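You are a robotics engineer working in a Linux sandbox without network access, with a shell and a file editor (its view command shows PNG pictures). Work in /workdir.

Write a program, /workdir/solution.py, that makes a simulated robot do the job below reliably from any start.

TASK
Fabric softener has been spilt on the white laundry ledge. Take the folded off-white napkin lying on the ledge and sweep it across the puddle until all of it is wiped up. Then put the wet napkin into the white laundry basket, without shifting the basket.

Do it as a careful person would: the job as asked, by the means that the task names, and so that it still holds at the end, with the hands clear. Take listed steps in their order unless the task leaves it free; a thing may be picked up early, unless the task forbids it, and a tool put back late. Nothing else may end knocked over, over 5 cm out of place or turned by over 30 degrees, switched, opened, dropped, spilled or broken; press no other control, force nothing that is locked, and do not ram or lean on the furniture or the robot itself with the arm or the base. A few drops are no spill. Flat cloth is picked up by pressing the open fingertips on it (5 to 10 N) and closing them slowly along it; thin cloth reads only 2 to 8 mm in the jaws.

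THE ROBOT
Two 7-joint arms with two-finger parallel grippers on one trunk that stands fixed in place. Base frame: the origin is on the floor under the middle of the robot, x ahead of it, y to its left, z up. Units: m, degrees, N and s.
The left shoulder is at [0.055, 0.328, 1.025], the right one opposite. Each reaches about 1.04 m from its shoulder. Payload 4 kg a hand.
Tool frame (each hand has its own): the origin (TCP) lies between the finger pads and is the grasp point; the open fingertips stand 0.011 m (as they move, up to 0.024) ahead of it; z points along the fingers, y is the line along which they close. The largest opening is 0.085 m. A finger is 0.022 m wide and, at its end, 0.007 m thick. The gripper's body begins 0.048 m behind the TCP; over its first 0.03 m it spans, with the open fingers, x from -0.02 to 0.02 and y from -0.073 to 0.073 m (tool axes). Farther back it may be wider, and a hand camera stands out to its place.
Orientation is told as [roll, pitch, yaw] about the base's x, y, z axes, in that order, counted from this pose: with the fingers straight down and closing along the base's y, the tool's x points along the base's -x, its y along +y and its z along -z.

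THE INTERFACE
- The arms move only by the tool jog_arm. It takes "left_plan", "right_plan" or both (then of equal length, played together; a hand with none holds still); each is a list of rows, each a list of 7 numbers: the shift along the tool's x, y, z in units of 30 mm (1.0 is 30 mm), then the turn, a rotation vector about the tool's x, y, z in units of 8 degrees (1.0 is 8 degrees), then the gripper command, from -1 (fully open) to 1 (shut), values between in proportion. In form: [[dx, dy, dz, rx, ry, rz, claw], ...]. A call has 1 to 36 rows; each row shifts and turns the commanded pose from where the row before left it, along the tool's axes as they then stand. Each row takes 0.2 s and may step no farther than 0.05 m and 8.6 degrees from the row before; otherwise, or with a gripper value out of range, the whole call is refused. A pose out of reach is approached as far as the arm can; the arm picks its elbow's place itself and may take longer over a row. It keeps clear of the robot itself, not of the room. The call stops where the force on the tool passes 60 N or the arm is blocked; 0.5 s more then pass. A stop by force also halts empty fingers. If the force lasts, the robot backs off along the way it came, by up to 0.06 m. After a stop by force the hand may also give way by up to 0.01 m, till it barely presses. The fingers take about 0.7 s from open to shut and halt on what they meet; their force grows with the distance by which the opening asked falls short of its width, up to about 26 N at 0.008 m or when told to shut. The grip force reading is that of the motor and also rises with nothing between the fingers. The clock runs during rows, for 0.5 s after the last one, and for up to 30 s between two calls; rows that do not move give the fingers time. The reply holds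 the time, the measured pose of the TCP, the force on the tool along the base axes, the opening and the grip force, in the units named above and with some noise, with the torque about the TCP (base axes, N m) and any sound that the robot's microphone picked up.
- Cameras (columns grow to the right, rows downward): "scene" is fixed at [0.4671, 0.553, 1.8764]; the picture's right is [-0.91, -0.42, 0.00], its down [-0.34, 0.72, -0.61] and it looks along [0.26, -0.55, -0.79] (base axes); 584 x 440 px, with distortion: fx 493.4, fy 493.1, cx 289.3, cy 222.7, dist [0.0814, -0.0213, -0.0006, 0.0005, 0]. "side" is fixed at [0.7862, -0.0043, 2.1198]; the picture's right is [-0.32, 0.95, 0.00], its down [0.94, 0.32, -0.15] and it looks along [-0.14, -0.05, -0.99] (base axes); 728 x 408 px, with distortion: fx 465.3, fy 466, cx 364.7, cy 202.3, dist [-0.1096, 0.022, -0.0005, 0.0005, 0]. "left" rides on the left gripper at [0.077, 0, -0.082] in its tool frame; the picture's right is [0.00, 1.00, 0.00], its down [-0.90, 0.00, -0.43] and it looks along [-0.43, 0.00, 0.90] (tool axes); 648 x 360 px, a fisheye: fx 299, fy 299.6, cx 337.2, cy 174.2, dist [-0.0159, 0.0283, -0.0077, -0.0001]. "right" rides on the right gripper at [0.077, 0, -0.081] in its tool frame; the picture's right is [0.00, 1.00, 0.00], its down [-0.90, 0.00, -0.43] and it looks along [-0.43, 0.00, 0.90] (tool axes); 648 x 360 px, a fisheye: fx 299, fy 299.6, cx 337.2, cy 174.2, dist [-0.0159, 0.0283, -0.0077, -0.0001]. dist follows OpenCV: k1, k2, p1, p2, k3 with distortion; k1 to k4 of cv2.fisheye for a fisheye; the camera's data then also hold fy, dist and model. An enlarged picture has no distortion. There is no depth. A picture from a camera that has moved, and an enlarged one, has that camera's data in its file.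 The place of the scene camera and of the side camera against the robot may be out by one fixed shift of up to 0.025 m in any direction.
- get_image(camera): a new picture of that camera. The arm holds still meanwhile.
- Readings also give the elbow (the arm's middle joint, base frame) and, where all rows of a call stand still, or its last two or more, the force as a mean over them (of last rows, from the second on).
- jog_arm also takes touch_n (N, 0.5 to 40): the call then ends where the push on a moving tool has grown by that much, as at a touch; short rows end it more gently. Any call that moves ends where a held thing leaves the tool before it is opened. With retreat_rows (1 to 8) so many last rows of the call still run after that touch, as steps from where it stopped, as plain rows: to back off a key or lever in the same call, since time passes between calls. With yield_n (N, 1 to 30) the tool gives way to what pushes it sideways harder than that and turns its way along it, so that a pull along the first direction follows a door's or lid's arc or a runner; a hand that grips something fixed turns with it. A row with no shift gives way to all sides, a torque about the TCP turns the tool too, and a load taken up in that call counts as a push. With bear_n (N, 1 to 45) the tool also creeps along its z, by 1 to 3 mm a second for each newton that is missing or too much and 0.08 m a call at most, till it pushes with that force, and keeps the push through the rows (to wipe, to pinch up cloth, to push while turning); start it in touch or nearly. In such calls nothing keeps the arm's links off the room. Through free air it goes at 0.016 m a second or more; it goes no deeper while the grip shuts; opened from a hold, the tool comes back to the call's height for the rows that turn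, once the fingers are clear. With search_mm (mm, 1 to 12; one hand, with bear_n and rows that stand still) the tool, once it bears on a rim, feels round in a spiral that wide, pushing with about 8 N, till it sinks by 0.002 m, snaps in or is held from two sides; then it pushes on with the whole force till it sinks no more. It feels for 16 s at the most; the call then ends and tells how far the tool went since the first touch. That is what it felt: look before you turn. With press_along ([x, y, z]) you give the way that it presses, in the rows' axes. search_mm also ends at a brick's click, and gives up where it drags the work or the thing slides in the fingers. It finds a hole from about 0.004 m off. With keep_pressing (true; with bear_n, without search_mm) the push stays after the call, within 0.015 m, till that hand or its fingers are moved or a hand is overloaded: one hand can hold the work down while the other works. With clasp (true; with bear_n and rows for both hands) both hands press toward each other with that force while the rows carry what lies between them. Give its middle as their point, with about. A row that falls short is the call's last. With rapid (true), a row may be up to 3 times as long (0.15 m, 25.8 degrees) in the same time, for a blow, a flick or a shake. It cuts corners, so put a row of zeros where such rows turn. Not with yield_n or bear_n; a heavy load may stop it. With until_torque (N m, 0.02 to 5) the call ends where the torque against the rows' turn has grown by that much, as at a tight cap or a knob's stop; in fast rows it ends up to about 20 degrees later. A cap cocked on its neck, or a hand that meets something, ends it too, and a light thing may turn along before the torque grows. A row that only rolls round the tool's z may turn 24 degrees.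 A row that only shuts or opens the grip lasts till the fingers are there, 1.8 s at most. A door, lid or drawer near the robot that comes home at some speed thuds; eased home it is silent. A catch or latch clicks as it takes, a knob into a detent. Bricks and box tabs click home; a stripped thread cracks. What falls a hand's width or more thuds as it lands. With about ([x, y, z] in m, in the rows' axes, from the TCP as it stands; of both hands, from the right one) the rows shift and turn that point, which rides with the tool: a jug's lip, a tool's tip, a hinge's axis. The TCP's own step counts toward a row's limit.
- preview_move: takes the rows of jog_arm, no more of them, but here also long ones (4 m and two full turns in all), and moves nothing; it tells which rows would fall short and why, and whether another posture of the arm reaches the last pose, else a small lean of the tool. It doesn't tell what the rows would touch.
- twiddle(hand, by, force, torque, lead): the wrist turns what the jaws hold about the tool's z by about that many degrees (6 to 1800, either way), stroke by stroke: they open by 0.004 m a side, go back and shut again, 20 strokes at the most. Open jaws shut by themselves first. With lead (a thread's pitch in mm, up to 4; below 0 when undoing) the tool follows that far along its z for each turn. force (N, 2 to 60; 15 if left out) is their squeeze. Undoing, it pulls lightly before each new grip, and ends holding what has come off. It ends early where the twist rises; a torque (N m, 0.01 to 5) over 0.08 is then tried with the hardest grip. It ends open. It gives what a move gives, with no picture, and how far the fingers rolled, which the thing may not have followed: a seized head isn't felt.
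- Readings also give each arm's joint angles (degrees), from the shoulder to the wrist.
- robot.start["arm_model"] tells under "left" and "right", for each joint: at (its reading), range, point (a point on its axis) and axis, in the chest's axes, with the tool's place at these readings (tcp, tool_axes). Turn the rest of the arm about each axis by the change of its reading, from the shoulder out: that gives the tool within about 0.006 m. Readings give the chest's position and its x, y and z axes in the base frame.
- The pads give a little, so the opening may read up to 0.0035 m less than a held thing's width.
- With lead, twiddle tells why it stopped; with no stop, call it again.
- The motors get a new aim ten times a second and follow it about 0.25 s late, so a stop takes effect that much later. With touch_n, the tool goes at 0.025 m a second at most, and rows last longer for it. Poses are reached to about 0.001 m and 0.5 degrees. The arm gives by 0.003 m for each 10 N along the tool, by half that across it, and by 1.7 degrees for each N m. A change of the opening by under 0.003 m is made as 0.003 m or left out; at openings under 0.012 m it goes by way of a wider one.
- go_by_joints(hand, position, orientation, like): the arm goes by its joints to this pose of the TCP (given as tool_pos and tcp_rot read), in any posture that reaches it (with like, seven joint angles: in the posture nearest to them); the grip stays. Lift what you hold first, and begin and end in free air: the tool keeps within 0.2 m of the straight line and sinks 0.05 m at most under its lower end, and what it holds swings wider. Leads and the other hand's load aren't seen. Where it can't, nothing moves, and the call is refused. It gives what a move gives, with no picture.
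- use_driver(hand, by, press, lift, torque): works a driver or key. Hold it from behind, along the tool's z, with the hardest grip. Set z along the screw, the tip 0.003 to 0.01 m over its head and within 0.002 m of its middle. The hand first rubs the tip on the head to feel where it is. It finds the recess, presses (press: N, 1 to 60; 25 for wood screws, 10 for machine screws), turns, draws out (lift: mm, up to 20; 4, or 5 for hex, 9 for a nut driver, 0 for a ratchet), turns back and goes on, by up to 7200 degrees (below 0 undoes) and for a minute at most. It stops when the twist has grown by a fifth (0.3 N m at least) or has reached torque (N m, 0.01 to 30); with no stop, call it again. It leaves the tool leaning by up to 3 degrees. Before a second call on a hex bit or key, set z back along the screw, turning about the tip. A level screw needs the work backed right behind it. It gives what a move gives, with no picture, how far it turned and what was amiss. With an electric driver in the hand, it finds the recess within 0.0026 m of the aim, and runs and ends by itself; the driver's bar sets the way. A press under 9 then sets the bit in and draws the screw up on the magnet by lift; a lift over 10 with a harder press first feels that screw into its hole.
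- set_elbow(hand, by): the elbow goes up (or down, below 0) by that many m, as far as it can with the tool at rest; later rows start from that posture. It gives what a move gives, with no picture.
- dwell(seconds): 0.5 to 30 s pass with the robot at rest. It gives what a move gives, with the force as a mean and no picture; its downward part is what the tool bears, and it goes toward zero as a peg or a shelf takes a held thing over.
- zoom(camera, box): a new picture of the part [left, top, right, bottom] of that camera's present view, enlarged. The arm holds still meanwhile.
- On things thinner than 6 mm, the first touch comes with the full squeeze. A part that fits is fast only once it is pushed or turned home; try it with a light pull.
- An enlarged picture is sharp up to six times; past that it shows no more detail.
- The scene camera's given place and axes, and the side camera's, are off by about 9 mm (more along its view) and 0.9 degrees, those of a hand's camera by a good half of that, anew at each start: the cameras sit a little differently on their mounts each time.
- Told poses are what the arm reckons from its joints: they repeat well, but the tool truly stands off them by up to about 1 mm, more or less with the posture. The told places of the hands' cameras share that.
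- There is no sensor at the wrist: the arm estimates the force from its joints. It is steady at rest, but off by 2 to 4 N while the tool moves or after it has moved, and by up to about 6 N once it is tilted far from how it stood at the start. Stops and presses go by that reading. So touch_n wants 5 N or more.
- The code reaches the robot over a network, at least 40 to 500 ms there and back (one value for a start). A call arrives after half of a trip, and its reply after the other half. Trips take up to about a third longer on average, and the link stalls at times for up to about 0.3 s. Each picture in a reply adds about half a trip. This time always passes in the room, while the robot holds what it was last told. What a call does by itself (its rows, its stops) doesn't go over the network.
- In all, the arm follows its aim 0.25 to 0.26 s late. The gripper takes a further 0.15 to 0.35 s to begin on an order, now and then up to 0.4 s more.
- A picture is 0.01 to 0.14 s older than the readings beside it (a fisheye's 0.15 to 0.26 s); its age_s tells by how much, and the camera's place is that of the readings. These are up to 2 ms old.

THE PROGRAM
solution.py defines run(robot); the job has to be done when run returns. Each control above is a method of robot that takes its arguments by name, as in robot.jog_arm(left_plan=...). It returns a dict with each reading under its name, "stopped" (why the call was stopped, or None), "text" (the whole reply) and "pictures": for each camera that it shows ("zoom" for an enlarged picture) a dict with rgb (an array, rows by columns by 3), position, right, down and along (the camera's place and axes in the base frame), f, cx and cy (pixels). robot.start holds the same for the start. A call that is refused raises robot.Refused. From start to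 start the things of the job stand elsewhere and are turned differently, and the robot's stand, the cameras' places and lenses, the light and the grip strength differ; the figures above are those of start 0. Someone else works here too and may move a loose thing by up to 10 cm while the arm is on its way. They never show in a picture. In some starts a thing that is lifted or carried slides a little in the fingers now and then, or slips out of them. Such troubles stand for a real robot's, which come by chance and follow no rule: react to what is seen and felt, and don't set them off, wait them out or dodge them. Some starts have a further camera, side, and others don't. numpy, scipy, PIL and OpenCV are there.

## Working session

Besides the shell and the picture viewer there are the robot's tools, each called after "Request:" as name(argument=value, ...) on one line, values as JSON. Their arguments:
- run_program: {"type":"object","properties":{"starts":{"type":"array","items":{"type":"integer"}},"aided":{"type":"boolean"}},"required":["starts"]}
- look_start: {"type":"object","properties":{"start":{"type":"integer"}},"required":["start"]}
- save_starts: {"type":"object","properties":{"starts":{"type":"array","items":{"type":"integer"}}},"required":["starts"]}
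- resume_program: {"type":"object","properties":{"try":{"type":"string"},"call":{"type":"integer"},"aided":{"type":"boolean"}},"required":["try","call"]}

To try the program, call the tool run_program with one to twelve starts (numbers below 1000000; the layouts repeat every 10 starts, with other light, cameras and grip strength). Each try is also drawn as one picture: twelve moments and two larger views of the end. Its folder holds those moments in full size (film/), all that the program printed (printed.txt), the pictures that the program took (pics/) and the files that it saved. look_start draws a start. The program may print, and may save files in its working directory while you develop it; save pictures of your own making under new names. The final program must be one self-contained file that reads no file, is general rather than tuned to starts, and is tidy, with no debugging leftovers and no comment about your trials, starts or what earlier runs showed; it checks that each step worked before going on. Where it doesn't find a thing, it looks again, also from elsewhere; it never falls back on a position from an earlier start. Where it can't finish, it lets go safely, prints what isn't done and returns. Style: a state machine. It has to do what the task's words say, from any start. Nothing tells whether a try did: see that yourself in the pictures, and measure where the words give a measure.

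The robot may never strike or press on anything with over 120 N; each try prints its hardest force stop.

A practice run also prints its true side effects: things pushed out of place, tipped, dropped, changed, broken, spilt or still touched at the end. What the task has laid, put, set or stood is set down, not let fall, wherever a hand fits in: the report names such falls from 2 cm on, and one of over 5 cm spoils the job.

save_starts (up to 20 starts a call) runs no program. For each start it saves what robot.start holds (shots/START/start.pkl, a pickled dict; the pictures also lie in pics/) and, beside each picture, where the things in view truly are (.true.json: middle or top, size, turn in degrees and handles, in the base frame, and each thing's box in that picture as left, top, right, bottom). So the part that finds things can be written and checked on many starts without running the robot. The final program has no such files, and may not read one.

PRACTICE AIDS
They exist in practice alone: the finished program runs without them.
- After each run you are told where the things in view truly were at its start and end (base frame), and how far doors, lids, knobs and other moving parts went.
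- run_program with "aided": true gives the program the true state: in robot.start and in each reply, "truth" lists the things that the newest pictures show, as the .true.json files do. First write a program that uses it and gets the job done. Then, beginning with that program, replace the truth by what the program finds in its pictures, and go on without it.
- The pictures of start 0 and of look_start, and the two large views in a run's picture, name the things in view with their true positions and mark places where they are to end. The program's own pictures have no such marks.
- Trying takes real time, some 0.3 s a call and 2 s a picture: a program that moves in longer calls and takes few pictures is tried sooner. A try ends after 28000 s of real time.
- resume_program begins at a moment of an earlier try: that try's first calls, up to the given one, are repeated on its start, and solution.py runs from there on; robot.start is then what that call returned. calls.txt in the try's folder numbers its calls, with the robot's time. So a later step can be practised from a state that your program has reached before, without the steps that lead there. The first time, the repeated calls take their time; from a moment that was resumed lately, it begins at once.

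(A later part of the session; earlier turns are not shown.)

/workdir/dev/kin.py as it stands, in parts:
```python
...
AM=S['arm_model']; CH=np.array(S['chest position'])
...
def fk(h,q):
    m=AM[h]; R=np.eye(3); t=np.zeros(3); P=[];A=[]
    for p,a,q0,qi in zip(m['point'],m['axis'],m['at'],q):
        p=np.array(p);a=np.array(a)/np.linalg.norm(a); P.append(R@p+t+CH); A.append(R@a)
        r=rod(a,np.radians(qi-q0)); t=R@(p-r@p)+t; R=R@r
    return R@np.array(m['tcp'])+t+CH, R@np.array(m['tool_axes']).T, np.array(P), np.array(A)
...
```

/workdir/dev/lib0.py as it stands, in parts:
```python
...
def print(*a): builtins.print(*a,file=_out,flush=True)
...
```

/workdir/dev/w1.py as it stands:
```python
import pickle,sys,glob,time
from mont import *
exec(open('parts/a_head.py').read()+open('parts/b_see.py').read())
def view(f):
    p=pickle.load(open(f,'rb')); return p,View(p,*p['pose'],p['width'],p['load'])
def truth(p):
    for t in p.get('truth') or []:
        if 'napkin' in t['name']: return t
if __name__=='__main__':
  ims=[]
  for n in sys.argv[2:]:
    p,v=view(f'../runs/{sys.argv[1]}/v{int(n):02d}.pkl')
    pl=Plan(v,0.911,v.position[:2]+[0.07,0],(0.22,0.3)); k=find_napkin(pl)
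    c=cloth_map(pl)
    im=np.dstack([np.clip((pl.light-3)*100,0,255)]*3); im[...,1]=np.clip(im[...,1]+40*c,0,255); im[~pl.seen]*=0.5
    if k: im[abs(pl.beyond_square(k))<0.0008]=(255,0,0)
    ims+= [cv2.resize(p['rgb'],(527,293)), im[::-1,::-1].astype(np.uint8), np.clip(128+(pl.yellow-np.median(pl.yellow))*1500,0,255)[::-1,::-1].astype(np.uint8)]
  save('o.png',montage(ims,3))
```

```bash
cd /workdir; cat dev/parts/e_job.py
```

```text
# ---------------------------------------------------------------- the job

class Job:
    """The state machine: each state is a method that returns the next state, or None at the end."""

    VISITS = {"survey": 30, "slide": 14, "fetch": 5, "recover": 8}     # any other state: 8
    LEFT_REST = (np.array([0.45, 0.33, 1.30]), leaning(40))

    def __init__(self, robot):
        self.robot = robot
        self.left, self.right = Arm(robot, "left"), Arm(robot, "right")
        self.ledge = None
        self.napkin = None
        self.wet = None         # (inward, leftward) of the cells of the ledge last seen wet
        self.basket = None
        self.mount = np.zeros(6)
        self.load = None        # the corners of the napkin in the left hand, in its tool frame
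        self.way_in = None
        self.takes = self.wipes = 0
        self.swept = self.dry = self.in_basket = False

    def run(self):
        visits, state = {}, self.prepare
        while state is not None:
            name = state.__name__
            visits[name] = visits.get(name, 0) + 1
            if visits[name] > self.VISITS.get(name, 8):
                print(f"Giving up: the step '{name}' keeps coming back.")
                state = self.give_up
            debug_state(self, state) #DBG
            try:
                state = state()
            except (Setback, self.robot.Refused) as trouble:
                print(f"Setback in the step '{name}': {trouble}")
                state = self.recover

    # ---- states: on the ledge

    def prepare(self):
        """Bring both arms, elbows up, into postures that can reach straight ahead."""
        self.right.take_posture(np.array([0.45, -0.33, 1.18]), leaning(20), [-20, 10, -15, 95, 0, 60, 0])
        self.left.take_posture(*self.LEFT_REST, [0, 5, 0, 95, 0, 60, 0])
        return self.survey

    def survey(self):
        """Find the napkin, the ledge and what is still wet, from one viewpoint after another."""
        self.right.opening = FULL_OPENING
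        for shift in ((0, 0, 0), (0.04, 0.07, -0.03), (-0.04, -0.08, 0.03), (0.03, -0.2, -0.03)):
            above = np.array([0.60, -0.33, 1.16]) if self.ledge is None else self.ledge.point(-0.05, -0.24, 1.15)
            view = self.right.look_from((above + shift, leaning(31)))
            self.napkin = self.napkin_in(view)
            plan = Plan(view, LEDGE_HEIGHT, view.position[:2] + [0.07, 0], (0.22, 0.42))
            self.ledge = find_ledge(plan, self.napkin) or self.ledge
            if self.napkin is not None and self.ledge is not None:
                self.judge_wetness(plan)
                if self.wet is not None:
                    break
        if self.napkin is None or self.ledge is None:
            print("The napkin or the ledge is not to be seen.")
            return self.give_up
        return self.next_on_ledge()

    def slide(self):
        """Slide the napkin under the fingertips to where a hand can take it."""
        place = self.place_wanted()
        turn = quarter(self.ledge.yaw + NAPKIN_YAW - self.napkin.yaw)
        pose_at = self.press_on_napkin(turn, place[0])
        path = [pose_at(place, 1.0)]
        # The napkin follows a turn of the fingertips only while it slides.
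        if abs(turn) > 300 * np.linalg.norm(self.ledge.measure(self.napkin.centre) - place) + 4:
            path.insert(0, pose_at((0.115, place[1]), 0.5))
        self.right.drag(*path)
        self.right.lift_off(0.06)
        return self.survey

    def take(self):
        """Take the napkin by its overhanging corner with the right hand and try the grip with a lift."""
        self.takes += 1
        hand, heading = self.right, self.napkin.yaw + 45
        between = (self.ledge.point(-0.12, RIGHT_TAKE_PLACE[1] - 0.12, 1.06), leaning(45, 10))
        self.grip_overhang(hand, heading, 0.009, between)
        hand.carry((hand.position + 0.04 * UP, level(heading)), step=0.015)
        return self.sweep

    def sweep(self):
        """Sweep the held napkin flat across the puddle and back, and leave it lying at the edge."""
        hand = self.right
        taken_at, axes = hand.way_back[0]
        start = taken_at - 0.002 * UP
        beyond = self.ledge.point(self.ledge.measure(start)[0], self.wet[:, 1].min() - 0.07, start[2])
        hand.carry((start, axes), (beyond, level(self.ledge.yaw + 10)), step=0.012)
        self.swept = True
        hand.carry((start, axes), step=0.012)
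        self.withdraw(hand)
        return self.survey

    def wipe(self):
        """Press the napkin down and rub it to and fro, in two lanes, over all that is wet or smeared."""
        self.wipes += 1
        half = NAPKIN_SIDE / 2
        (near, right), (far, left) = self.wet.min(0) - SMEAR, self.wet.max(0) + SMEAR
        near, far = np.clip([near + half, far - half], 0.06, LEDGE_FREE_DEPTH - half - 0.02)
        right, left = max(right, half + 0.04 - LEDGE_FREE_LENGTH), min(left + half, -half - 0.04)
        pose_at = self.press_on_napkin(quarter(self.ledge.yaw - self.napkin.yaw), near)
        corners = ((near, right), (far, right), (far, left), (far, right), (near, right), (near, left))
        self.right.drag(pose_at((near, left), 0.0), *[pose_at(corner, 1.0) for corner in corners])
        self.right.lift_off(0.06)
        return self.survey

    # ---- states: into the basket

    def locate_basket(self):
        """Find the basket with the left camera, from two sides, which also tells the camera's seat."""
        hand, unknown_seat = self.left, (np.zeros(6), 0.005)
        guess = Basket(self.ledge.point(0.18, 0.30), self.ledge.yaw)
        for shift in ((-0.23, 0, 0), (-0.26, 0.07, 0.02), (-0.26, -0.07, 0.02)):
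            first = hand.look_from((lifted(guess.centre, 1.36) + shift, leaning(54)))
            basket = find_basket(first, guess, *unknown_seat)
            if basket is None:
                continue
            second = hand.look_from(self.over(basket))
            self.basket, self.mount = fit_basket([first, second], basket, *unknown_seat)
            debug("basket", basket, self.basket, self.mount, fit_basket.dbg) #DBG
            if self.basket is not None:
                return self.fetch
        print("The basket is not to be seen.")
        return self.give_up

    def fetch(self):
        """Take the napkin by its overhanging side with the left hand, while the right one watches."""
        hand, heading = self.left, self.napkin.yaw
        self.right.move((self.ledge.point(-0.05, LEFT_TAKE_PLACE[1] - 0.29, 1.15), leaning(31)))
        between = (self.ledge.point(-0.11, LEFT_TAKE_PLACE[1] + 0.06, CARRY_HEIGHT - 0.04), level(heading, 15))
        edge_error = self.grip_overhang(hand, heading, 0.005, between)
        seen = self.napkin_in(self.right.look())
        debug("seen in hand", seen, self.napkin, edge_error) #DBG
        if seen is None or self.has_moved(seen):
            raise Setback("the napkin does not lie in the left hand as expected")
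        corners = box_points(*[(-size / 2, size / 2) for size in (NAPKIN_SIDE, NAPKIN_SIDE, NAPKIN_THICKNESS)])
        centre = lifted(self.napkin.centre + edge_error, hand.position[2])
        self.load = (corners @ rotation("z", self.napkin.yaw).T + centre - hand.position) @ hand.axes
        return self.carry

    def carry(self):
        """Lift the napkin over the ledge, carry it to the basket and make sure of the basket's place."""
        hand = self.left
        position, axes = hand.position, hand.axes
        for goal in (position + 0.04 * UP, self.ledge.point(0.02, -0.16, position[2] + 0.10),
                     self.ledge.point(0.03, -0.13, CARRY_HEIGHT)):
            hand.carry((goal, axes), step=0.025)
        position, axes = self.over(self.basket)
        for shift in ((0, 0, 0), (-0.06, 0.03, 0.04), (-0.06, 0.12, 0.04)):
            hand.carry((position + shift, axes), step=0.025)
            basket = find_basket(hand.look(self.load * [1.1, 2.2, 1]), self.basket, self.mount, 0.0005)
            debug("basket again", basket, fit_basket.dbg) #DBG
            if basket is not None:
                if np.linalg.norm(basket.centre - self.basket.centre) > 0.012:
                    self.basket = basket
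                return self.set_down
        raise Setback("the basket is not where it was")

    def set_down(self):
        """Lower the napkin until its far edge stands on the basket's floor, and let it lie back there."""
        hand = self.left
        way, room = plan_set_down(self.basket, self.load)
        debug("room", room, plan_set_down.dbg) #DBG
        if room < 0:
            print("The hand does not fit into the basket from here.")
            return self.give_up
        hand.carry(way(0.0), step=0.025, turn=5.0)
        hand.carry(way(FEEL_FROM), step=0.012)
        touched = hand.feel(way(1.0)[0] - min(0.7 * room, 0.022) * UP, 0.003)
        debug("touched", touched, hand.position - way(1.0)[0]) #DBG
        hand.set_jaws(RELEASE_OPENING)
        hand.rise(step=0.015)
        return self.verify

    def verify(self):
        """Look into the basket for the napkin."""
        hand = self.left
        hand.opening = FULL_OPENING
        for shift in ((-0.15, 0, 0), (-0.14, 0.07, 0), (-0.14, -0.07, 0)):
            view = hand.look_from((lifted(self.basket.centre + shift, FREE_HEIGHT + 0.005), leaning(43)))
            napkin = find_napkin(Plan(view, BASKET_FLOOR_HEIGHT + 0.012, self.basket.centre[:2], (0.16, 0.24)))
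            debug("in basket", napkin, find_napkin.dbg) #DBG
            self.in_basket = napkin is not None and basket_clearance(
                lifted(napkin.centre, BASKET_FLOOR_HEIGHT)[None], self.basket) > 0.03
            if self.in_basket:
                break
        hand.move(self.LEFT_REST)
        if self.in_basket:
            return self.finish
        self.load = None
        return self.survey

    # ---- states: trouble and the end

    def recover(self):
        """Put down what is held, free the hands and look afresh."""
        self.free_hands()
        self.left.move(self.LEFT_REST)
        return self.survey if self.load is None else self.verify

    def give_up(self):
        try:
            self.free_hands()
        except (Setback, self.robot.Refused) as trouble:
            print(f"A hand could not be withdrawn: {trouble}")
        return self.finish

    def finish(self):
        undone = [text for done, text in ((self.dry, "the ledge was not seen dry"),
                                          (self.in_basket, "the napkin was not seen in the basket")) if not done]
        print("Not done: " + "; ".join(undone) + "." if undone else
              "Done: the puddle is wiped up and the napkin lies in the basket.")

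    # ---- steps that the states share

    @staticmethod
    def over(basket):
        """A pose from which the left hand, gripping level, looks into the basket."""
        return lifted(basket.centre + [-0.15, -0.05, 0], BASKET_RIM_HEIGHT + 0.15), level(-15, 33)

    def napkin_in(self, view):
        plan = Plan(view, LEDGE_HEIGHT + 0.011, view.position[:2] + [0.07, 0], (0.22, 0.42))
        napkin = find_napkin(plan)
        debug("napkin", napkin, find_napkin.dbg) #DBG
        if napkin is None or self.ledge is None:
            return napkin
        inward, leftward = self.ledge.measure(napkin.centre)
        return napkin if 0.0 < inward < LEDGE_FREE_DEPTH and -LEDGE_FREE_LENGTH < leftward < 0.03 else None

    def has_moved(self, seen):
        return np.linalg.norm(seen.centre - self.napkin.centre) > 0.022

    def judge_wetness(self, plan):
        """Note where the ledge is wet; after a wipe that left nothing to see, it is dry."""
        if self.dry:
            return
        bare = bare_ledge(plan, self.ledge, self.napkin)
        cells = self.ledge.measure(np.stack([plan.x, plan.y], -1))
        liquid = find_liquid(plan, bare)
        if liquid.any():
            self.wet = cells[liquid] if self.wet is None else np.vstack([self.wet, cells[liquid]])
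        debug_wet(self, plan, bare, liquid) #DBG
        if self.wipes:
            was_wet = ((cells > self.wet.min(0) - SMEAR) & (cells < self.wet.max(0) + SMEAR)).all(-1)
            debug("zone seen", bare[was_wet].mean()) #DBG
            self.dry = bare[was_wet].mean() > 0.75 and not (liquid | find_film(plan, bare) & was_wet).any()

    def place_wanted(self):
        return LEFT_TAKE_PLACE if self.wiping_over() else RIGHT_TAKE_PLACE

    def wiping_over(self):
        return self.dry or self.wipes >= 4

    def next_on_ledge(self):
        if not self.wiping_over() and (self.swept or self.takes >= 2):
            return self.wipe
        miss = np.abs(self.ledge.measure(self.napkin.centre) - self.place_wanted())
        debug("miss", self.ledge.measure(self.napkin.centre) - self.place_wanted(), self.ledge.corner, self.ledge.yaw) #DBG
        if miss[0] > 0.009 or miss[1] > 0.025 or abs(quarter(self.napkin.yaw - self.ledge.yaw - NAPKIN_YAW)) > 8:
            return self.slide
        if self.wiping_over():
            return self.locate_basket
        if self.wet is None:
            print("No puddle is to be seen, so the whole free strip of the ledge is wiped.")
            self.wet = np.array([[SMEAR, -2 * SMEAR], [LEDGE_FREE_DEPTH - SMEAR, 3 * SMEAR - LEDGE_FREE_LENGTH]])
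        return self.take

    def press_on_napkin(self, turn, inward_wanted):
        """Set the right fingertips on the napkin, following it if it is moved meanwhile.

        Returns the hand's pose as a function of the napkin's place on the ledge and the part of `turn` made.
        """
        hand, axes = self.right, leaning(PRESS_TILT, -turn / 2)
        lowest = LEDGE_HEIGHT + NAPKIN_THICKNESS + 0.003
        second_descent = False
        for _ in range(5):
            inward, leftward = self.ledge.measure(self.napkin.centre)
            # Near its middle, but over the ledge all the way and clear of the washer.
            off_middle = max(min(0.115 - inward, 0.0), 0.04 - min(inward, inward_wanted))
            spot = self.ledge.point(inward + off_middle, leftward - np.clip(leftward + 0.09, 0, 0.05))
            hand.move((lifted(spot - [0.02, 0, 0], 1.02), axes))
            seen = self.napkin_in(hand.look())
            if seen is None:
                raise Setback("the napkin is not where it was")
            if self.has_moved(seen):
                self.napkin = seen
                continue
            hand.way_out = [(hand.position, axes)]
            hand.move((lifted(spot, lowest + 0.024), axes), step=0.025)
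            touched = hand.feel(lifted(spot, lowest))
            seen = self.napkin_in(hand.look())
            if touched and (second_descent or (seen is not None and not self.has_moved(seen))):
                break
            second_descent = True
            hand.lift_off(0.05)
        else:
            raise Setback("the fingertips did not get onto the napkin")
        hand.way_out = []
        offset = lifted(hand.position - self.napkin.centre, 0.0)

        def pose_at(place, part):
            return self.ledge.point(*place) + rotation("z", part * turn) @ offset, rotation("z", part * turn) @ axes
        return pose_at

    def grip_overhang(self, hand, heading, gap, between):
        """Close a level hand on the napkin where it overhangs, with the lower finger `gap` from the ledge.

        Returns how far the ledge's edge was felt to lie from where it was seen.
        """
        axes, along = level(heading), direction(heading)
        across = np.radians(heading - self.ledge.yaw)
        tip = 0.023 * np.cos(across) + 0.011 * abs(np.sin(across))
        centre = lifted(self.napkin.centre, LEDGE_HEIGHT + NAPKIN_THICKNESS / 2)
        contact = centre - along * (self.ledge.measure(centre)[0] + tip) / np.cos(across)
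        stand_off = contact - 0.09 * along
        hand.move(between)
        hand.way_out = [between]
        hand.opening = TAKE_OPENING
        hand.move((stand_off + 0.07 * UP, axes), (stand_off, axes))
        hand.move((contact - 0.018 * along, axes), step=0.015)
        if not hand.feel(contact + 0.018 * along, 0.003):
            raise Setback("the ledge's edge was not felt")
        edge_error = (self.ledge.measure(hand.position)[0] + tip) * direction(self.ledge.yaw)
        debug("edge error", edge_error) #DBG
        hand.move((lifted(hand.position - gap * along, centre[2]), axes), step=0.005)
        hand.set_jaws(0.0)
        if not hand.holds_napkin:
            raise Setback(f"the {hand.side} hand closed on nothing")
        return edge_error

    def withdraw(self, hand):
        """Open the hand, back it off the ledge's edge if it is level there, and take it up."""
        if hand.opening == 0:
            hand.set_jaws(TAKE_OPENING)
        along = hand.axes[:, 2]
        if abs(along[2]) < 0.2 and hand.position[2] < LEDGE_HEIGHT + 0.1:
            clear = hand.position - max(self.ledge.measure(hand.position)[0] + 0.11, 0.0) * along
            hand.move((clear, hand.axes), (clear + 0.07 * UP, hand.axes))
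        hand.rise()

    def free_hands(self):
        for hand in (self.left, self.right):
            hand.put_back()
            self.withdraw(hand)


def run(robot):
    Job(robot).run()
```

```bash
cd /workdir; cat dev/parts/b_see.py dev/parts/c_plan.py
```

```text
# ---------------------------------------------------------------- seeing

def blur(image, sigma):
    return cv2.GaussianBlur(image, (0, 0), sigma)


def ramp(value, zero, one):
    """0 at `zero`, 1 at `one`, and never beyond -1 or 1."""
    return np.clip((value - zero) / (one - zero), -1.0, 1.0)


class View:
    """A picture from a hand's fisheye camera, with the pixels that the hand itself hides."""

    def __init__(self, picture, tool_position, tool_axes, opening, load=None):
        self.picture = picture
        self.tool_axes = tool_axes
        self.position = np.array(picture["position"], float)
        self.axes = np.array([picture[key] for key in ("right", "down", "along")], float)
        self.log = np.log(picture["rgb"].astype(np.float32) + 8.0)
        height, width = self.log.shape[:2]
        rows, columns = np.mgrid[:height, :width]
        hidden = np.hypot(columns - picture["cx"], rows - picture["cy"]) > 1.03 * picture["f"]
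        hidden[:2] = hidden[-2:] = hidden[:, :2] = hidden[:, -2:] = True
        hidden = hidden.astype(np.uint8)
        pad = opening / 2
        finger = [box_points((-0.016, 0.016), (pad - 0.007, pad + 0.02), (-0.03, 0.015)),
                  box_points((-0.022, 0.022), (pad - 0.012, pad + 0.036), (-0.07, -0.026))]
        parts = finger + [part * [1, -1, 1] for part in finger] + ([] if load is None else [load])
        for part in parts:
            outline = self.pixels(part @ tool_axes.T + tool_position)
            cv2.fillConvexPoly(hidden, cv2.convexHull(outline.astype(np.int32)), 1)
        self.free = 1.0 - hidden.astype(np.float32)

    def pixels(self, points, mount=None):
        """Where points fall in the picture; `mount` is the camera's shift and turn on the tool."""
        position, axes = self.position, self.axes
        if mount is not None:
            position = position + self.tool_axes @ mount[:3]
            axes = axes @ Rotation.from_rotvec(self.tool_axes @ mount[3:]).as_matrix().T
        x, y, z = np.moveaxis((points - position) @ axes.T, -1, 0)
        radius = np.hypot(x, y) + 1e-9
        angle = np.arctan2(radius, z)
        scale = angle * np.polyval([*self.picture["dist"][::-1], 1.0], angle ** 2) / radius
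        return np.stack([self.picture["cx"] + self.picture["f"] * x * scale,
                         self.picture["cy"] + self.picture["fy"] * y * scale], -1)


def sample(image, pixels):
    return ndimage.map_coordinates(image, [pixels[..., 1], pixels[..., 0]], order=1, output=np.float32)


class Plan:
    """A view redrawn from above on a level plane; its rows follow x and its columns y."""

    CELL = 0.0015

    def __init__(self, view, z, centre, half_size):
        self.xs, self.ys = (np.arange(c - h, c + h, self.CELL) for c, h in zip(centre, half_size))
        self.x, self.y = np.meshgrid(self.xs, self.ys, indexing="ij")
        points = np.stack([self.x, self.y, np.full_like(self.x, z)], -1)
        self.distance = np.linalg.norm(points - view.position, axis=-1)
        pixels = view.pixels(points).astype(np.float32)
        pixels_per_cell = self.CELL * view.picture["f"] / (view.position[2] - z)
        log = cv2.remap(blur(view.log, 0.35 * pixels_per_cell), pixels, None, cv2.INTER_LINEAR,
                        borderMode=cv2.BORDER_REPLICATE)
        self.seen = cv2.remap(view.free, pixels, None, cv2.INTER_LINEAR) > 0.99
        self.light = log.mean(2)
        self.yellow = blur((log[..., 0] + log[..., 1]) / 2 - log[..., 2], 1.0)
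        self.grain = self._grain()
        self.bright = self.seen & (blur(self.light, 2) > self.typical(self.light, self.seen, 75) - 1.0)

    def _grain(self):
        """The logarithm of fine speckle; edges and lines do not count."""
        speckle = blur(self.light, 0.8) - blur(self.light, 2.0)
        gx, gy = np.gradient(speckle)
        xx, xy, yy = blur(gx * gx, 2.5), blur(gx * gy, 2.5), blur(gy * gy, 2.5)
        return 0.5 * np.log(np.maximum((xx + yy) / 2 - np.hypot((xx - yy) / 2, xy), 1e-8))

    @staticmethod
    def typical(values, where, percentile=50):
        return np.percentile(values[where], percentile) if where.any() else 0.0

    def at(self, image, points, stride=1):
        """Values at base-frame points of an image that holds every `stride`th cell."""
        cells = (points[..., :2] - [self.xs[0], self.ys[0]]) / (stride * self.CELL)
        return sample(image, cells[..., ::-1])

    def beyond_square(self, napkin):
        """How far each cell lies outside the napkin's outline (below 0 inside it)."""
        offset = np.stack([self.x, self.y], -1) - napkin.centre[:2]
        return np.abs(offset @ rotation("z", napkin.yaw)[:2, :2]).max(-1) - NAPKIN_SIDE / 2


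def cloth_map(plan):
    """From 1 where a cell looks like the speckled off-white napkin to -1 where it does not."""
    smooth = plan.typical(plan.grain, plan.bright, 25)
    plain = plan.bright & (plan.grain < smooth + 0.2)
    threshold = np.maximum(smooth + 0.4, np.log(np.interp(plan.distance, [0.22, 0.42], [0.004, 0.002])))
    tint = blur(plan.yellow, 1.5) - plan.typical(plan.yellow, plain, 30)
    bluest = np.interp(plan.distance, [0.18, 0.23], [-0.07, -0.005])     # the hand's shadow is bluish
    cloth = np.minimum.reduce([ramp(plan.grain, threshold, threshold + 0.2),
                               ramp(plan.grain, np.log(0.03), np.log(0.02)),
                               ramp(tint, bluest, bluest + 0.015), ramp(tint, 0.16, 0.12),
                               np.where(plan.bright, 1.0, -1.0)])
    return np.where(plan.seen, cloth, 0.0)


def outline_strength(plan, squares):
    """From 0 to 1, how sharply tint or light change across each square (x, y, yaw, side)."""
    turn = np.radians(squares[:, 2, None, None] + [[0], [90], [180], [270]])
    normal = np.stack([np.cos(turn), np.sin(turn)], -1)
    along = np.roll(normal, 1, 1) * np.linspace(-0.42, 0.42, 24)[:, None] * NAPKIN_SIDE
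    outline = squares[:, None, None, :2] + normal * squares[:, None, None, 3:] / 2 + along
    inner, outer = outline - 0.0025 * normal, outline + 0.0025 * normal
    tint = plan.at(plan.yellow, inner) - plan.at(plan.yellow, outer)
    shade = plan.at(plan.light, inner) - plan.at(plan.light, outer)
    visible = plan.at(plan.seen, inner) * plan.at(plan.seen, outer) > 0.99
    return np.where(visible, np.tanh(np.hypot(tint / 0.03, shade / 0.3)), 0.25).mean((1, 2))


def find_napkin(plan):
    """The napkin's middle and turn, or None: a speckled square, then fitted to its four edges."""
    cloth = cloth_map(plan)
    coarse = blur(cloth, 1.0)[::3, ::3]
    reach = np.arange(-32, 33) * 3 * plan.CELL
    grid = np.stack(np.meshgrid(reach, reach, indexing="ij"), -1)
    side = NAPKIN_SIDE + 0.004    # with its contact shadow
    candidates = []
    for yaw in range(-45, 45, 3):
        beyond = np.abs(grid @ rotation("z", yaw)[:2, :2]).max(-1) - NAPKIN_SIDE / 2
        inside, around = beyond < 0, (beyond > 0.004) & (beyond < 0.02)
        kernel = inside / inside.sum() - 0.5 * around / around.sum()
        likeness = signal.fftconvolve(coarse, kernel, "same")
        i, j = np.unravel_index(likeness.argmax(), likeness.shape)
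        square = np.array([plan.xs[3 * i], plan.ys[3 * j], yaw, side])
        for heading in (yaw, yaw + 90):
            squares = square + np.outer(np.arange(-0.03, 0.031, 0.002), [*direction(heading), 0])
            scores = outline_strength(plan, squares) + plan.at(likeness, squares, 3)
            square = squares[scores.argmax()]
        candidates.append((scores.max(), square))

    square = max(candidates, key=lambda candidate: candidate[0])[1]
    for shift, turn in ((0.003, 1.5), (0.003, 1.5), (0.001, 0.5), (0.001, 0.5)):
        squares = square + box_points(*[(-1, 0, 1)] * 4) * [shift, shift, turn, shift]
        strengths = outline_strength(plan, squares)
        square = squares[(strengths - 400 * (squares[:, 3] - side) ** 2).argmax()]

    napkin = Napkin(lifted(square, 0.0), quarter(square[2]))
    inside = (plan.beyond_square(napkin) < -0.008) & plan.seen
    share_seen = inside.sum() * plan.CELL ** 2 / (NAPKIN_SIDE - 0.016) ** 2
    find_napkin.dbg = (share_seen, cloth[inside].mean() if inside.any() else 0, strengths.max(), square[3]) #DBG
    if share_seen < 0.4 or cloth[inside].mean() < 0.3 or strengths.max() < 0.35:
        return None
    return napkin


class Ledge:
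    """The ledge's own frame, from the corner where its front edge meets the washer."""

    def __init__(self, corner, yaw):
        self.corner, self.yaw = np.array(corner[:2]), yaw
        self.axes = rotation("z", yaw)[:2, :2]

    def point(self, inward, leftward, z=0.0):
        return lifted(self.corner + self.axes @ [inward, leftward], z)

    def measure(self, points):
        """(inward, leftward) of base-frame points."""
        return (points[..., :2] - self.corner) @ self.axes


def find_ledge(plan, napkin):
    """The front edge, where the dark floor ends, and the left end, where the cream washer begins."""
    clear = plan.seen if napkin is None else plan.seen & (plan.beyond_square(napkin) > 0.008)
    light = blur(plan.light, 1.0)
    dark = (light < plan.typical(light, plan.seen, 75) - 0.5).astype(np.float32)
    floor_before = np.roll(ndimage.uniform_filter1d(dark, 11, axis=0), 8, 0) > 0.7
    top_behind = np.roll(ndimage.uniform_filter1d(dark, 41, axis=0), -23, 0) < 0.05
    step = np.where(clear & floor_before & top_behind, np.gradient(light, axis=0), 0.0)
    found = step.max(0) > 0.08
    xs, ys = plan.xs[step.argmax(0)][found], plan.ys[found]
    if len(xs) < 60:
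        return None
    lines = [(slope, x) for slope in np.linspace(-0.1, 0.1, 21) for x in (xs - slope * ys)[::5]]
    on_line = max((np.abs(xs - slope * ys - x) < 0.002 for slope, x in lines), key=np.sum)
    if on_line.sum() < 60:
        return None
    slope, x0 = np.polyfit(ys[on_line], xs[on_line], 1)
    edge = Ledge([x0, 0.0], -np.degrees(np.arctan(slope)))

    leftward = np.arange(ys[on_line].max() + 0.03, plan.ys[-1] - 0.02, plan.CELL)
    if len(leftward) == 0:
        return None
    across = np.stack(np.meshgrid(np.arange(0.01, 0.22, 0.005), leftward), -1) @ edge.axes.T + edge.corner
    left, right = across + 0.009 * edge.axes[:, 1], across - 0.009 * edge.axes[:, 1]
    cream = ndimage.uniform_filter1d(blur(plan.yellow / 0.03 + plan.light / 0.4, 1.0), 7, axis=1)
    usable = ndimage.minimum_filter1d(clear, 7, axis=1).astype(np.float32)
    visible = plan.at(usable, left) * plan.at(usable, right)
    rise = np.tanh((plan.at(cream, left) - plan.at(cream, right)) / 2)
    score = (rise * visible).sum(1) / (visible.sum(1) + 8)
    find_ledge.dbg = (on_line.sum(), score.max(), np.sort(score[abs(leftward-leftward[score.argmax()])>0.02])[-1]) #DBG
    if score.max() < 0.2:
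        return None
    return Ledge(edge.point(0.0, leftward[score.argmax()]), edge.yaw)


def bare_ledge(plan, ledge, napkin):
    """The cells that show the free front strip of the ledge."""
    inward, leftward = np.moveaxis(ledge.measure(np.stack([plan.x, plan.y], -1)), -1, 0)
    bare = (plan.bright & (inward > 0.012) & (inward < LEDGE_FREE_DEPTH - 0.01)
            & (leftward < -0.03) & (leftward > -LEDGE_FREE_LENGTH))
    return bare if napkin is None else bare & (plan.beyond_square(napkin) > 0.014)


def mean_over(values, where, sigma):
    weight = where.astype(np.float32)
    return blur(values * weight, sigma) / (blur(weight, sigma) + 1e-6)


def find_liquid(plan, bare):
    """The cells of bluish, sharply outlined patches on the bare ledge."""
    dry = bare & (plan.yellow > plan.typical(plan.yellow, bare) - 0.03)
    blue = mean_over(plan.yellow, dry, 20) - mean_over(plan.yellow, bare, 1.2)
    patches, count = ndimage.label(bare & (blue > 0.03))
    liquid = np.zeros_like(bare)
    for label in range(1, count + 1):
        patch = patches == label
        if patch.sum() < 12:
            continue
        inner = patch & ~ndimage.binary_erosion(patch, iterations=4)
        outer = ~patch & ndimage.binary_dilation(patch, iterations=4)
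        if bare[outer].mean() > 0.4 and np.median(blue[inner]) - np.median(blue[outer & bare]) > 0.022:
            liquid |= patch
    return liquid


def find_film(plan, bare):
    """The cells along the sharp outline of a faintly darker wet film on the bare ledge."""
    detail = mean_over(plan.light, bare, 2.0) - mean_over(plan.light, bare, 5.0)
    core = ndimage.binary_erosion(bare, iterations=6)
    noise = 1.5 * plan.typical(np.abs(detail), core)
    lines, count = ndimage.label(core & (detail < -max(2.5 * noise, 0.003)))
    long = [label + 1 for label, cut in enumerate(ndimage.find_objects(lines))
            if max(lines[cut].shape) * plan.CELL > 0.03]
    find_film.dbg = (noise, detail * core) #DBG
    return np.isin(lines, long)


def basket_outline(half_axes, z, count=120):
    """A level ring of the basket in its own frame."""
    angle = np.linspace(0, 2 * np.pi, count, endpoint=False)
    unit = np.stack([np.cos(angle), np.sin(angle)], -1)
    unit /= np.linalg.norm(unit, ord=BASKET_ROUNDNESS, axis=1, keepdims=True)
    return np.column_stack([unit * half_axes, np.full(count, z)])


def in_room(points, basket):
    return points @ rotation("z", basket.yaw).T + basket.centre


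def basket_guesses(view, near, mount):
    """Rough places, the likeliest first, where the top band is light and the floor's outline dark."""
    light = blur(view.log.mean(2), 2.5)
    band = basket_outline(BASKET_MOUTH, 1.16, 48)
    lighter = np.stack([band, band, basket_outline(BASKET_FLOOR - 0.03, BASKET_FLOOR_HEIGHT, 48)])
    darker = np.stack([basket_outline(BASKET_LIP + 0.015, BASKET_RIM_HEIGHT, 48),
                       basket_outline(BASKET_SLOTS - 0.004, BASKET_SLOTS_HEIGHT - 0.018, 48),
                       basket_outline(BASKET_FLOOR, BASKET_FLOOR_HEIGHT, 48)])
    reach = np.arange(-0.14, 0.141, 0.01)
    places = box_points(reach, reach, [0.0]) + lifted(near, 0.0)
    guesses = []
    for yaw in range(-20, 21, 5):
        rings = np.stack([lighter, darker]) @ rotation("z", yaw).T
        pixels = view.pixels(rings + places[:, None, None, None], mount)
        values, visible = sample(light, pixels), sample(view.free, pixels).prod(1)
        contrast = np.tanh((values[:, 0] - values[:, 1]) / [[0.4], [0.4], [0.15]])
        score = (contrast * visible).sum((1, 2)) / (visible.sum((1, 2)) + 30)
        guesses.append((score.max(), Basket(places[score.argmax()], yaw)))
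    return [guess for _, guess in sorted(guesses, key=lambda entry: -entry[0])]


def basket_marks(view, basket, mount, window):
    """Where the lip, the slots' upper ends and the floor's outline are seen near their expected places.

    Returns the points in the basket's frame, their pixels, the pixels' normals and the number sought.
    """
    light = blur(view.log.mean(2), 0.8)
    steps = np.arange(-window, window + 0.1, 0.5)
    marks, sought = [], 0
    for half_axes, z, kind in ((BASKET_LIP, BASKET_RIM_HEIGHT, "darkens"),
                               (BASKET_SLOTS, BASKET_SLOTS_HEIGHT, "brightens"),
                               (BASKET_FLOOR, BASKET_FLOOR_HEIGHT, "dark line")):
        ring = basket_outline(half_axes, z)
        pixels = view.pixels(in_room(ring, basket), mount)
        normals = (np.roll(pixels, -1, 0) - np.roll(pixels, 1, 0))[:, ::-1] * [1, -1]
        outward = view.pixels(in_room(ring * [1.02, 1.02, 1], basket), mount) - pixels
        normals *= (np.sign((normals * outward).sum(1)) / np.linalg.norm(normals, axis=1))[:, None]
        wide = np.arange(-window - 4, window + 4.1, 0.5)
        probes = pixels[:, None] + normals[:, None] * wide[:, None]
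        profile = ndimage.gaussian_filter1d(sample(light, probes), 1.0, axis=0, mode="wrap")
        if kind == "dark line":
            response = 16 * ndimage.gaussian_filter1d(profile, 3, axis=1, order=2)
        else:
            response = np.gradient(profile, axis=1) * (1 if kind == "brightens" else -0.5)
        response = response[:, 8:-8]
        side = ring[:, 0] / half_axes[0]
        visible = (sample(view.free, probes).min(1) > 0.99) & (
            np.abs(side) > 0.3 if kind == "darkens" else side > -0.2)
        peak = response.argmax(1)
        good = visible & (response.max(1) > 0.009) & (peak > 0) & (peak < len(steps) - 1)
        marks.append((ring[good], (pixels + normals * steps[peak, None])[good], normals[good]))
        sought += visible.sum()
    return (*(np.vstack(part) for part in zip(*marks)), sought)


def fit_basket(views, basket, mount, mount_slack):
    """Fit the basket's place, and the camera's seat on the tool within its slack, to the views.

    Returns the basket, or None where the outlines do not match, and the camera's seat.
    """
    slack = mount_slack * np.array([1, 1, 1, 1.8, 1.8, 1.8])

    def unpack(values):
        return Basket(lifted(values, 0.0), np.degrees(values[2])), mount + values[3:] * slack

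    def misses(values, marks):
        place, seat = unpack(values)
        return np.concatenate([((view.pixels(in_room(points, place), seat) - pixels) * normals).sum(1)
                               for view, (points, pixels, normals, _) in zip(views, marks)] + [values[3:]])

    values = np.array([*basket.centre[:2], np.radians(basket.yaw), *np.zeros(6)])
    limits = np.array([np.inf] * 3 + [3.0] * 6)
    for window in (12, 12, 8, 5, 3):
        marks = [basket_marks(view, *unpack(values), window) for view in views]
        values = optimize.least_squares(misses, values, args=(marks,), bounds=(-limits, limits),
                                        loss="soft_l1", f_scale=0.7, x_scale="jac", max_nfev=15).x
    matched = (np.abs(misses(values, marks)[:-6]) < 1.0).sum()
    fit_basket.dbg = (matched, sum(mark[3] for mark in marks)) #DBG
    if matched < max(40, 0.78 * sum(mark[3] for mark in marks)):
        return None, mount
    return unpack(values)


def find_basket(view, near, mount, mount_slack):
    """The basket's place from one view, or None."""
    for guess in [near, *basket_guesses(view, near.centre, mount)]:
        basket, _ = fit_basket([view], guess, mount, mount_slack)
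        if basket is not None:
            return basket
    return None


# ---------------------------------------------------------------- planning the way into the basket

def hand_points(opening):
    """Points on the hand's and the wrist's outline, in the tool frame."""
    def spread(low, high):
        return np.linspace(low, high, int((high - low) / 0.014) + 2)

    pad, knuckle = opening / 2 + 0.014, 0.064 + 0.1 * opening
    boxes = [((-0.011, 0.011), (-pad, pad), (-0.02, 0.024)),
             ((-0.02, 0.02), (-knuckle, knuckle), (-0.085, -0.045)),
             ((0.055, 0.105), (-0.018, 0.018), (-0.115, -0.068)),
             ((0.03, 0.082), (-0.046, 0.046), (-0.165, -0.135)),
             ((-0.072, -0.03), (-0.02, 0.02), (-0.115, -0.07))]
    points = [box_points(spread(*x), y, spread(*z)) for x, y, z in boxes]
    for z in np.arange(-0.08, -0.33, -0.014):
        radius = np.interp(-z, [0.13, 0.15, 0.21, 0.23], [0.043, 0.047, 0.047, 0.056])
        points.append([radius * direction(angle) + z * UP for angle in range(0, 360, 30)])
    return np.vstack(points)


def basket_clearance(points, basket):
    """The least distance from the points to the basket's wall and rim; below 0 where they cut it."""
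    local = (points - basket.centre) @ rotation("z", basket.yaw)
    height = np.clip((local[:, 2:] - BASKET_FLOOR_HEIGHT) / (BASKET_RIM_HEIGHT - BASKET_FLOOR_HEIGHT), 0, 1)
    half_axes = BASKET_FLOOR + height * (BASKET_MOUTH - BASKET_FLOOR)
    unit = np.abs(local[:, :2]) / half_axes + 1e-9
    radius = np.linalg.norm(unit, ord=BASKET_ROUNDNESS, axis=1)
    steepness = np.linalg.norm((unit / radius[:, None]) ** (BASKET_ROUNDNESS - 1) / half_axes, axis=1)
    inside = (1 - radius) / steepness
    above = local[:, 2] - BASKET_RIM_HEIGHT - 0.04 * (unit[:, 1] > 0.92)    # handles at the ends
    return np.where(above > 0, np.hypot(above, np.maximum(inside, 0)), np.maximum(inside, above)).min()


def plan_set_down(basket, load):
    """The left hand's way from over the basket to where the held napkin's edge meets its floor.

    Chooses the heading, pitch and place that leave the most room to the basket and to the end of the
    arm's reach. Returns a function from the way's fraction (0 to 1) to the pose, and that room.
    """
    outline = np.vstack([hand_points(RELEASE_OPENING), load])

    def way_of(choice):
        heading, pitch, x, y = choice
        depth = (load @ level(heading, pitch).T)[:, 2].min()
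        end = lifted(basket.centre + [x, y, 0], BASKET_FLOOR_HEIGHT - depth)
        start = lifted(end - 0.05 * direction(heading), CARRY_HEIGHT)
        return lambda part: (start + part * (end - start),
                             level(heading, np.interp(part, [0, FEEL_FROM], [ENTRY_PITCH, pitch])))

    def room(choice):
        least = np.inf
        for position, axes in map(way_of(choice), (0.0, 0.4, 0.65, FEEL_FROM, 1.0)):
            slack = ARM_REACH - np.linalg.norm(position - WRIST_TO_TOOL * axes[:, 2] - LEFT_SHOULDER)
            least = min(least, 4 * slack, basket_clearance(outline @ axes.T + position, basket))
        return least

    def cost(choice):
        return -min(room(choice), 0.035) + 2e-4 * (abs(choice[0] + 10) + choice[1]) + 0.03 * abs(choice[3])

    guesses = sorted(box_points((-30, -10), (46, 52, 58), (-0.03, 0.0), (0.0, 0.04)), key=cost)
    corners = np.vstack([np.zeros(4), np.diag([8.0, 3.0, 0.015, 0.03])])
    fits = [optimize.minimize(cost, guess, method="Nelder-Mead",
                              options={"initial_simplex": guess + corners, "maxfev": 200}) for guess in guesses[:2]]
    best = min(fits, key=lambda fit: fit.fun).x
    plan_set_down.dbg = best #DBG
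    return way_of(best), room(best)
```

```bash
cd /workdir; cat dev/parts/f_dbg.py dev/build.sh; cat dev/kin.py | head -70; cat dev/w5.py; cat dev/stat.py; grep -A4 "== take" runs/013_start27/log.txt
```

```text
import pickle, time
np.set_printoptions(legacy='1.25', suppress=True, precision=3)
_log = open('log.txt', 'w')
_dbg = {'n': 0, 'state': '', 'k': None}
def _fmt(a):
    if isinstance(a, (Napkin,Basket)): return f"({a.centre[0]:.3f},{a.centre[1]:.3f},{a.yaw:.1f})"
    if isinstance(a, tuple): return '(' + ' '.join(_fmt(x) for x in a) + ')'
    if isinstance(a, (float, np.floating)): return f'{a:.3f}'
    return str(a)
def debug(*a): print('   ', *[_fmt(x) for x in a], file=_log, flush=True)
def _truth(r):
    for t in r.get('truth', []) or []:
        if 'napkin' in t['name']:
            k = (t['centre'], t['yaw'], t['tilt'])
            if k != _dbg['k']: debug('   TRUE', t['centre'], quarter(t['yaw']), t['tilt'])
            _dbg['k'] = k
def debug_state(job, state): _dbg['state'] = state.__name__; print('==', state.__name__, file=_log, flush=True)
def debug_reply(arm, r):
    h = arm.side
    extra = [l[:150] for l in r.get('text', '').split('\n') if l and not l.startswith(('left_', 'right_', 'chest', 'time_s', 'stopped', 'right joints', 'left joints'))]
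    print(' ', h[0], r['time_s'], np.round(r[h + '_tool_pos'], 3), np.round(r[h + '_tcp_rot']).astype(int), 'F', np.round(r[h + '_force']).astype(int), 'w', r[h + '_grip_width'],
          'q', np.round(r[h + '_joint angles']).astype(int), 'E', np.round(r[h + '_elbow'], 2), ('STOP ' + r['stopped'][20:75]) if r.get('stopped') else '', *extra, file=_log, flush=True)
    _truth(r)
def debug_picture(arm, r, load):
    _dbg['n'] += 1
    _truth(r)
    p = dict(r['pictures'][arm.side], pose=(arm.position, arm.axes), width=arm.width, load=load, state=_dbg['state'], truth=r.get('truth'), side=arm.side)
    pickle.dump(p, open(f"v{_dbg['n']:02d}.pkl", 'wb')); debug('pic', _dbg['n'])
def debug_wet(job, plan, bare, liquid):
    film = find_film(plan, bare)
    debug('liquid', liquid.sum(), 'film', film.sum(), 'noise', find_film.dbg[0]*100)
    im = np.dstack([np.clip(128 + find_film.dbg[1] * 12000, 0, 255)] * 3); im[film] = (255, 0, 0); im[liquid] = (0, 0, 255)
    cv2.imwrite(f"wet{_dbg['n']:02d}.png", im[::-1, ::-1, ::-1].astype(np.uint8))
cd /workdir/dev/parts
if [ "$1" = final ]; then cat a_head.py b_see.py c_plan.py d_arm.py e_job.py | grep -v '#DBG' > /workdir/solution.py
else cat a_head.py b_see.py c_plan.py d_arm.py e_job.py f_dbg.py > /workdir/solution.py; fi
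python3 -m py_compile /workdir/solution.py && rm -rf /workdir/__pycache__
import numpy as np, pickle
from scipy.spatial.transform import Rotation as Rot
S=pickle.load(open('/workdir/shots/0/start.pkl','rb'))
AM=S['arm_model']; CH=np.array(S['chest position'])
def rod(a,t):
    K=np.array([[0,-a[2],a[1]],[a[2],0,-a[0]],[-a[1],a[0],0]]); return np.eye(3)+np.sin(t)*K+(1-np.cos(t))*K@K
def fk(h,q):
    m=AM[h]; R=np.eye(3); t=np.zeros(3); P=[];A=[]
    for p,a,q0,qi in zip(m['point'],m['axis'],m['at'],q):
        p=np.array(p);a=np.array(a)/np.linalg.norm(a); P.append(R@p+t+CH); A.append(R@a)
        r=rod(a,np.radians(qi-q0)); t=R@(p-r@p)+t; R=R@r
    return R@np.array(m['tcp'])+t+CH, R@np.array(m['tool_axes']).T, np.array(P), np.array(A)
def ik(h,p,R,q,it=60):
    q=np.array(q,float); lim=np.array(AM[h]['range'])
    for _ in range(it):
        x,X,P,A=fk(h,q); e=np.r_[p-x,0.3*Rot.from_matrix(R@X.T).as_rotvec()]
        if np.linalg.norm(e)<2e-4: break
        J=np.vstack([np.cross(A,x-P).T,0.3*A.T])
        free=np.ones(7)
        for _ in range(2):
            Jf=J*free; dq=np.degrees(Jf.T@np.linalg.solve(Jf@Jf.T+1e-4*np.eye(6),e))
            free=free*~(((q>=lim[:,1])&(dq>0))|((q<=lim[:,0])&(dq<0)))
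        q=np.clip(q+dq*min(1,15/np.abs(dq).max()),lim[:,0],lim[:,1])
    return q,np.linalg.norm(e)
from w1 import *
import re
ims=[]
for run in sys.argv[1:]:
    log=open(f'../runs/{run}/log.txt').read()
    m=re.findall(r'miss \[.*?\] \[(.*?)\] (\S+)',log)[-1]; L=Ledge([float(x) for x in m[0].split()],float(m[1]))
    fs=[f for f in sorted(glob.glob(f'../runs/{run}/v*.pkl')) if pickle.load(open(f,'rb'))['state']=='survey']
    for f in fs[-4:-1]:
        p,v=view(f)
        i,l=np.meshgrid(np.arange(0.26,-0.0,-0.0008),np.arange(-0.2,-0.6,-0.0008),indexing='ij')
        P=np.dstack([np.stack([i,l],-1)@L.axes.T+L.corner,np.full(i.shape,0.9)])
        g=sample(v.log.mean(2),v.pixels(P)); d=blur(g,2.0)-cv2.medianBlur(np.clip((g-np.median(g))*300+128,0,255).astype(np.uint8),61)/300.0-np.median(g)+128/300
        im=np.dstack([np.clip(128+d*4000,0,255)]*3).astype(np.uint8)
        for k in (0.05,0.1,0.15,0.2,0.25): im[int((0.26-k)/0.0008),:12]=(255,0,0)
        ims.append(im)
save('o.png',montage(ims,3))
import sys,re,glob,numpy as np
for d in sorted(sum([glob.glob('/workdir/runs/'+a+'*') for a in sys.argv[1:]],[])):
    L=open(d+'/log.txt').read().split('\n')
    st=[l[3:] for l in L if l.startswith('==')]
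    ab={'prepare':'P','survey':'s','slide':'sl','take':'T','sweep':'SW','wipe':'W','find_basket':'B','locate_basket':'B','fetch':'F','carry':'C','set_down':'D','verify':'V','recover':'!R','give_up':'!G','finish':'.'}
    print(d[-11:],' '.join(ab.get(s,s) for s in st))
    state=None; out=[]; last=None; pos=None; prevT=None; E={'l':[],'r':[]}; gd=[]
    for l in L:
        if l.startswith('=='): state=l[3:]
        m=re.match(r'  ([lr]) \S+ \[(.*?)\] \[(.*?)\].* w (\S+) q \[(.*?)\](?: E \[(.*?)\])?',l)
        if m:
            pos=np.array(m[2].split(),float); w=float(m[4]); hand=m[1]
            if m[6]: E[hand].append(np.array(m[6].split(),float))
            if 'out of reach' in l: out.append('SHORT:'+state)
            if 'left the tool' in l: out.append(f'SLIP:{state}@{pos}')
        m=re.search(r'TRUE \[(.*?)\] (\S+) (\S+)',l)
        if m:
            T=np.array(m[1].split(','),float)
            if state in('carry','set_down','take','sweep') and 0.005<w<0.02: gd.append((state[0],int(np.linalg.norm(T-pos)*1000)))
        if 'edge error' in l: out.append('e%+d'%(float(l.split('[')[1].split()[0])*1000))
        if 'room' in l: out.append('room '+l.split()[1])
        if 'touched' in l: out.append(l.split()[1][0]+l.split()[-1].strip(']'))
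        if 'liquid' in l: out.append('L'+l.split()[1]+'/'+l.split()[3])
        if 'basket again' in l: out.append(l[l.rfind('('):])
        if 'in basket' in l: out.append('in:'+l[l.rfind('('):])
        if 'napkin None' in l: out.append('None:'+state)
    print('   ',' '.join(out)); print('    grip',' '.join(f'{a}{b}' for a,b in gd), 'Emin r',np.min(E['r'],0) if E['r'] else '', 'l max y',np.max(E['l'],0)[1] if E['l'] else '')
== take
  r 51.7 [ 0.534 -0.289  1.06 ] [   0   45 -170] F [-1  0 -2] w 0.0853 q [  2  -1   2 123 -26  15  32] 
  r 56.6 [ 0.552 -0.249  0.907] [-90   0 120] F [-1  2 -3] w 0.03 q [ -41   75  -27  141 -127   86  132] 
  r 58.3 [ 0.614 -0.213  0.907] [-90   0 120] F [-2  2 -2] w 0.03 q [ -33   72  -33  132 -137   81  126] 
  r 60.9 [ 0.63  -0.205  0.907] [-90   0 120] F [-1  2 -2] w 0.03 q [ -32   72  -34  129 -139   79  124] STOP ght hand): the force on the tool changed by as much as 
```

```bash
cd /workdir/dev; cat > k2.py <<'E'
from kin import *
for h in ('right','left'):
    print(h, AM[h]['range'])
    for q4 in (145,140,135,0,20):
        x,X,P,A=fk(h,[0,0,0,q4,0,0,0])
        w=x-0.3095*X[:,2]
        print(q4, np.linalg.norm(w-[0.055,-0.328 if h=='right' else 0.328,1.025]), P[3], w)
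E
python3 k2.py; for r in 015_start4{0,1,2,3,4,5,8}; do grep -A3 "== take" ../runs/$r/log.txt | tail -2 | cut -c1-120; done; python3 w5.py 015_start40 015_start41 015_start42 015_start47
```

```text
right [[-175.0, 175.0], [-126.0, 126.0], [-175.0, 175.0], [2.0, 145.0], [-175.0, 175.0], [-117.0, 117.0], [-175.0, 175.0]]
145 0.24676059462075497 [ 0.06000799 -0.33525615  1.44541146] [ 0.24032859 -0.32858156  1.18792258]
140 0.2741293496840028 [ 0.06000799 -0.33525615  1.44541146] [ 0.26208408 -0.32858405  1.20461833]
135 0.30154350118363404 [ 0.06000799 -0.33525615  1.44541146] [ 0.28230165 -0.32858649  1.22314666]
0 0.734779003595152 [ 0.06000799 -0.33525615  1.44541146] [ 0.05998872 -0.32858995  1.75976183]
20 0.7245984153833539 [ 0.06000799 -0.33525615  1.44541146] [ 0.16750398 -0.32859812  1.74081098]
left [[-175.0, 175.0], [-126.0, 126.0], [-175.0, 175.0], [2.0, 145.0], [-175.0, 175.0], [-117.0, 117.0], [-175.0, 175.0]]
145 0.2467211452747854 [0.05996553 0.33547094 1.44550561] [0.2402376  0.32878762 1.18796545]
140 0.27409007868184004 [0.05996553 0.33547094 1.44550561] [0.2619977  0.32878835 1.20465718]
135 0.30150575739560503 [0.05996553 0.33547094 1.44550561] [0.28222022 0.32878897 1.22318191]
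0 0.7348870399869348 [0.05996553 0.33547094 1.44550561] [0.0600148  0.32876667 1.75986953]
20 0.724685056233496 [0.05996553 0.33547094 1.44550561] [0.16753069 0.32877242 1.74089432]
  r 34.7 [ 0.541 -0.343  0.908] [-90   0 116] F [ 1 -2  1] w 0.0303 q [ -47   69  -12  138 -114   90  119] E [ 0.32 -0.6
  r 36.3 [ 0.605 -0.312  0.907] [-90   0 116] F [-1 -2  1] w 0.0303 q [ -38   67  -18  132 -126   86  113] E [ 0.36 -0.5
  r 38.2 [ 0.552 -0.291  0.908] [-90   0 118] F [3 0 2] w 0.0303 q [ -33   68   -8  140 -121   99  117] E [ 0.39 -0.55  
  r 39.9 [ 0.616 -0.259  0.907] [-90   0 118] F [ 2 -2  1] w 0.0303 q [ -26   66  -14  131 -133   92  110] E [ 0.4 -0.5 
  r 46.9 [ 0.551 -0.417  0.907] [-90   0 120] F [-1 -2  1] w 0.0304 q [-67  68 -25 125 -98  68 103] E [ 0.21 -0.69  1.19
  r 48.7 [ 0.613 -0.38   0.907] [-90   0 120] F [-1 -2  1] w 0.0304 q [ -58   68  -30  121 -109   65  104] E [ 0.26 -0.6
  r 34.3 [ 0.548 -0.391  0.907] [-90   0 116] F [4 0 1] w 0.0304 q [ -76   78  -42  131 -108   53  121] E [ 0.15 -0.73  
  r 35.9 [ 0.613 -0.359  0.907] [-90   0 117] F [3 1 0] w 0.0304 q [ -65   78  -46  126 -119   53  123] E [ 0.23 -0.71  
  r 43.7 [ 0.552 -0.329  0.907] [-90   0 117] F [ 3 -1  0] w 0.03 q [ -42   68  -11  138 -118   92  117] E [ 0.35 -0.59 
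  r 45.3 [ 0.617 -0.296  0.907] [-90   0 117] F [ 2 -1 -1] w 0.03 q [ -34   66  -17  130 -129   87  111] E [ 0.37 -0.55 
  r 42.5 [ 0.589 -0.377  0.907] [-90   0 114] F [ 0 -2  2] w 0.0304 q [ -65   75  -39  129 -117   62  122] E [ 0.22 -0.7
  r 44.0 [ 0.655 -0.347  0.906] [-90   0 114] F [-1 -2  2] w 0.0304 q [ -56   75  -43  122 -126   59  121] E [ 0.28 -0.6
  r 36.1 [ 0.596 -0.29   0.907] [-90   0 116] F [ 1 -2  1] w 0.0296 q [-72 120 -82 134   6 -37  26] E [ 0.16 -0.68  0.82
  r 37.7 [ 0.662 -0.259  0.907] [-90   0 116] F [ 2 -2  0] w 0.0296 q [-60 114 -83 124  14 -39  12] E [ 0.24 -0.67  0.86
```

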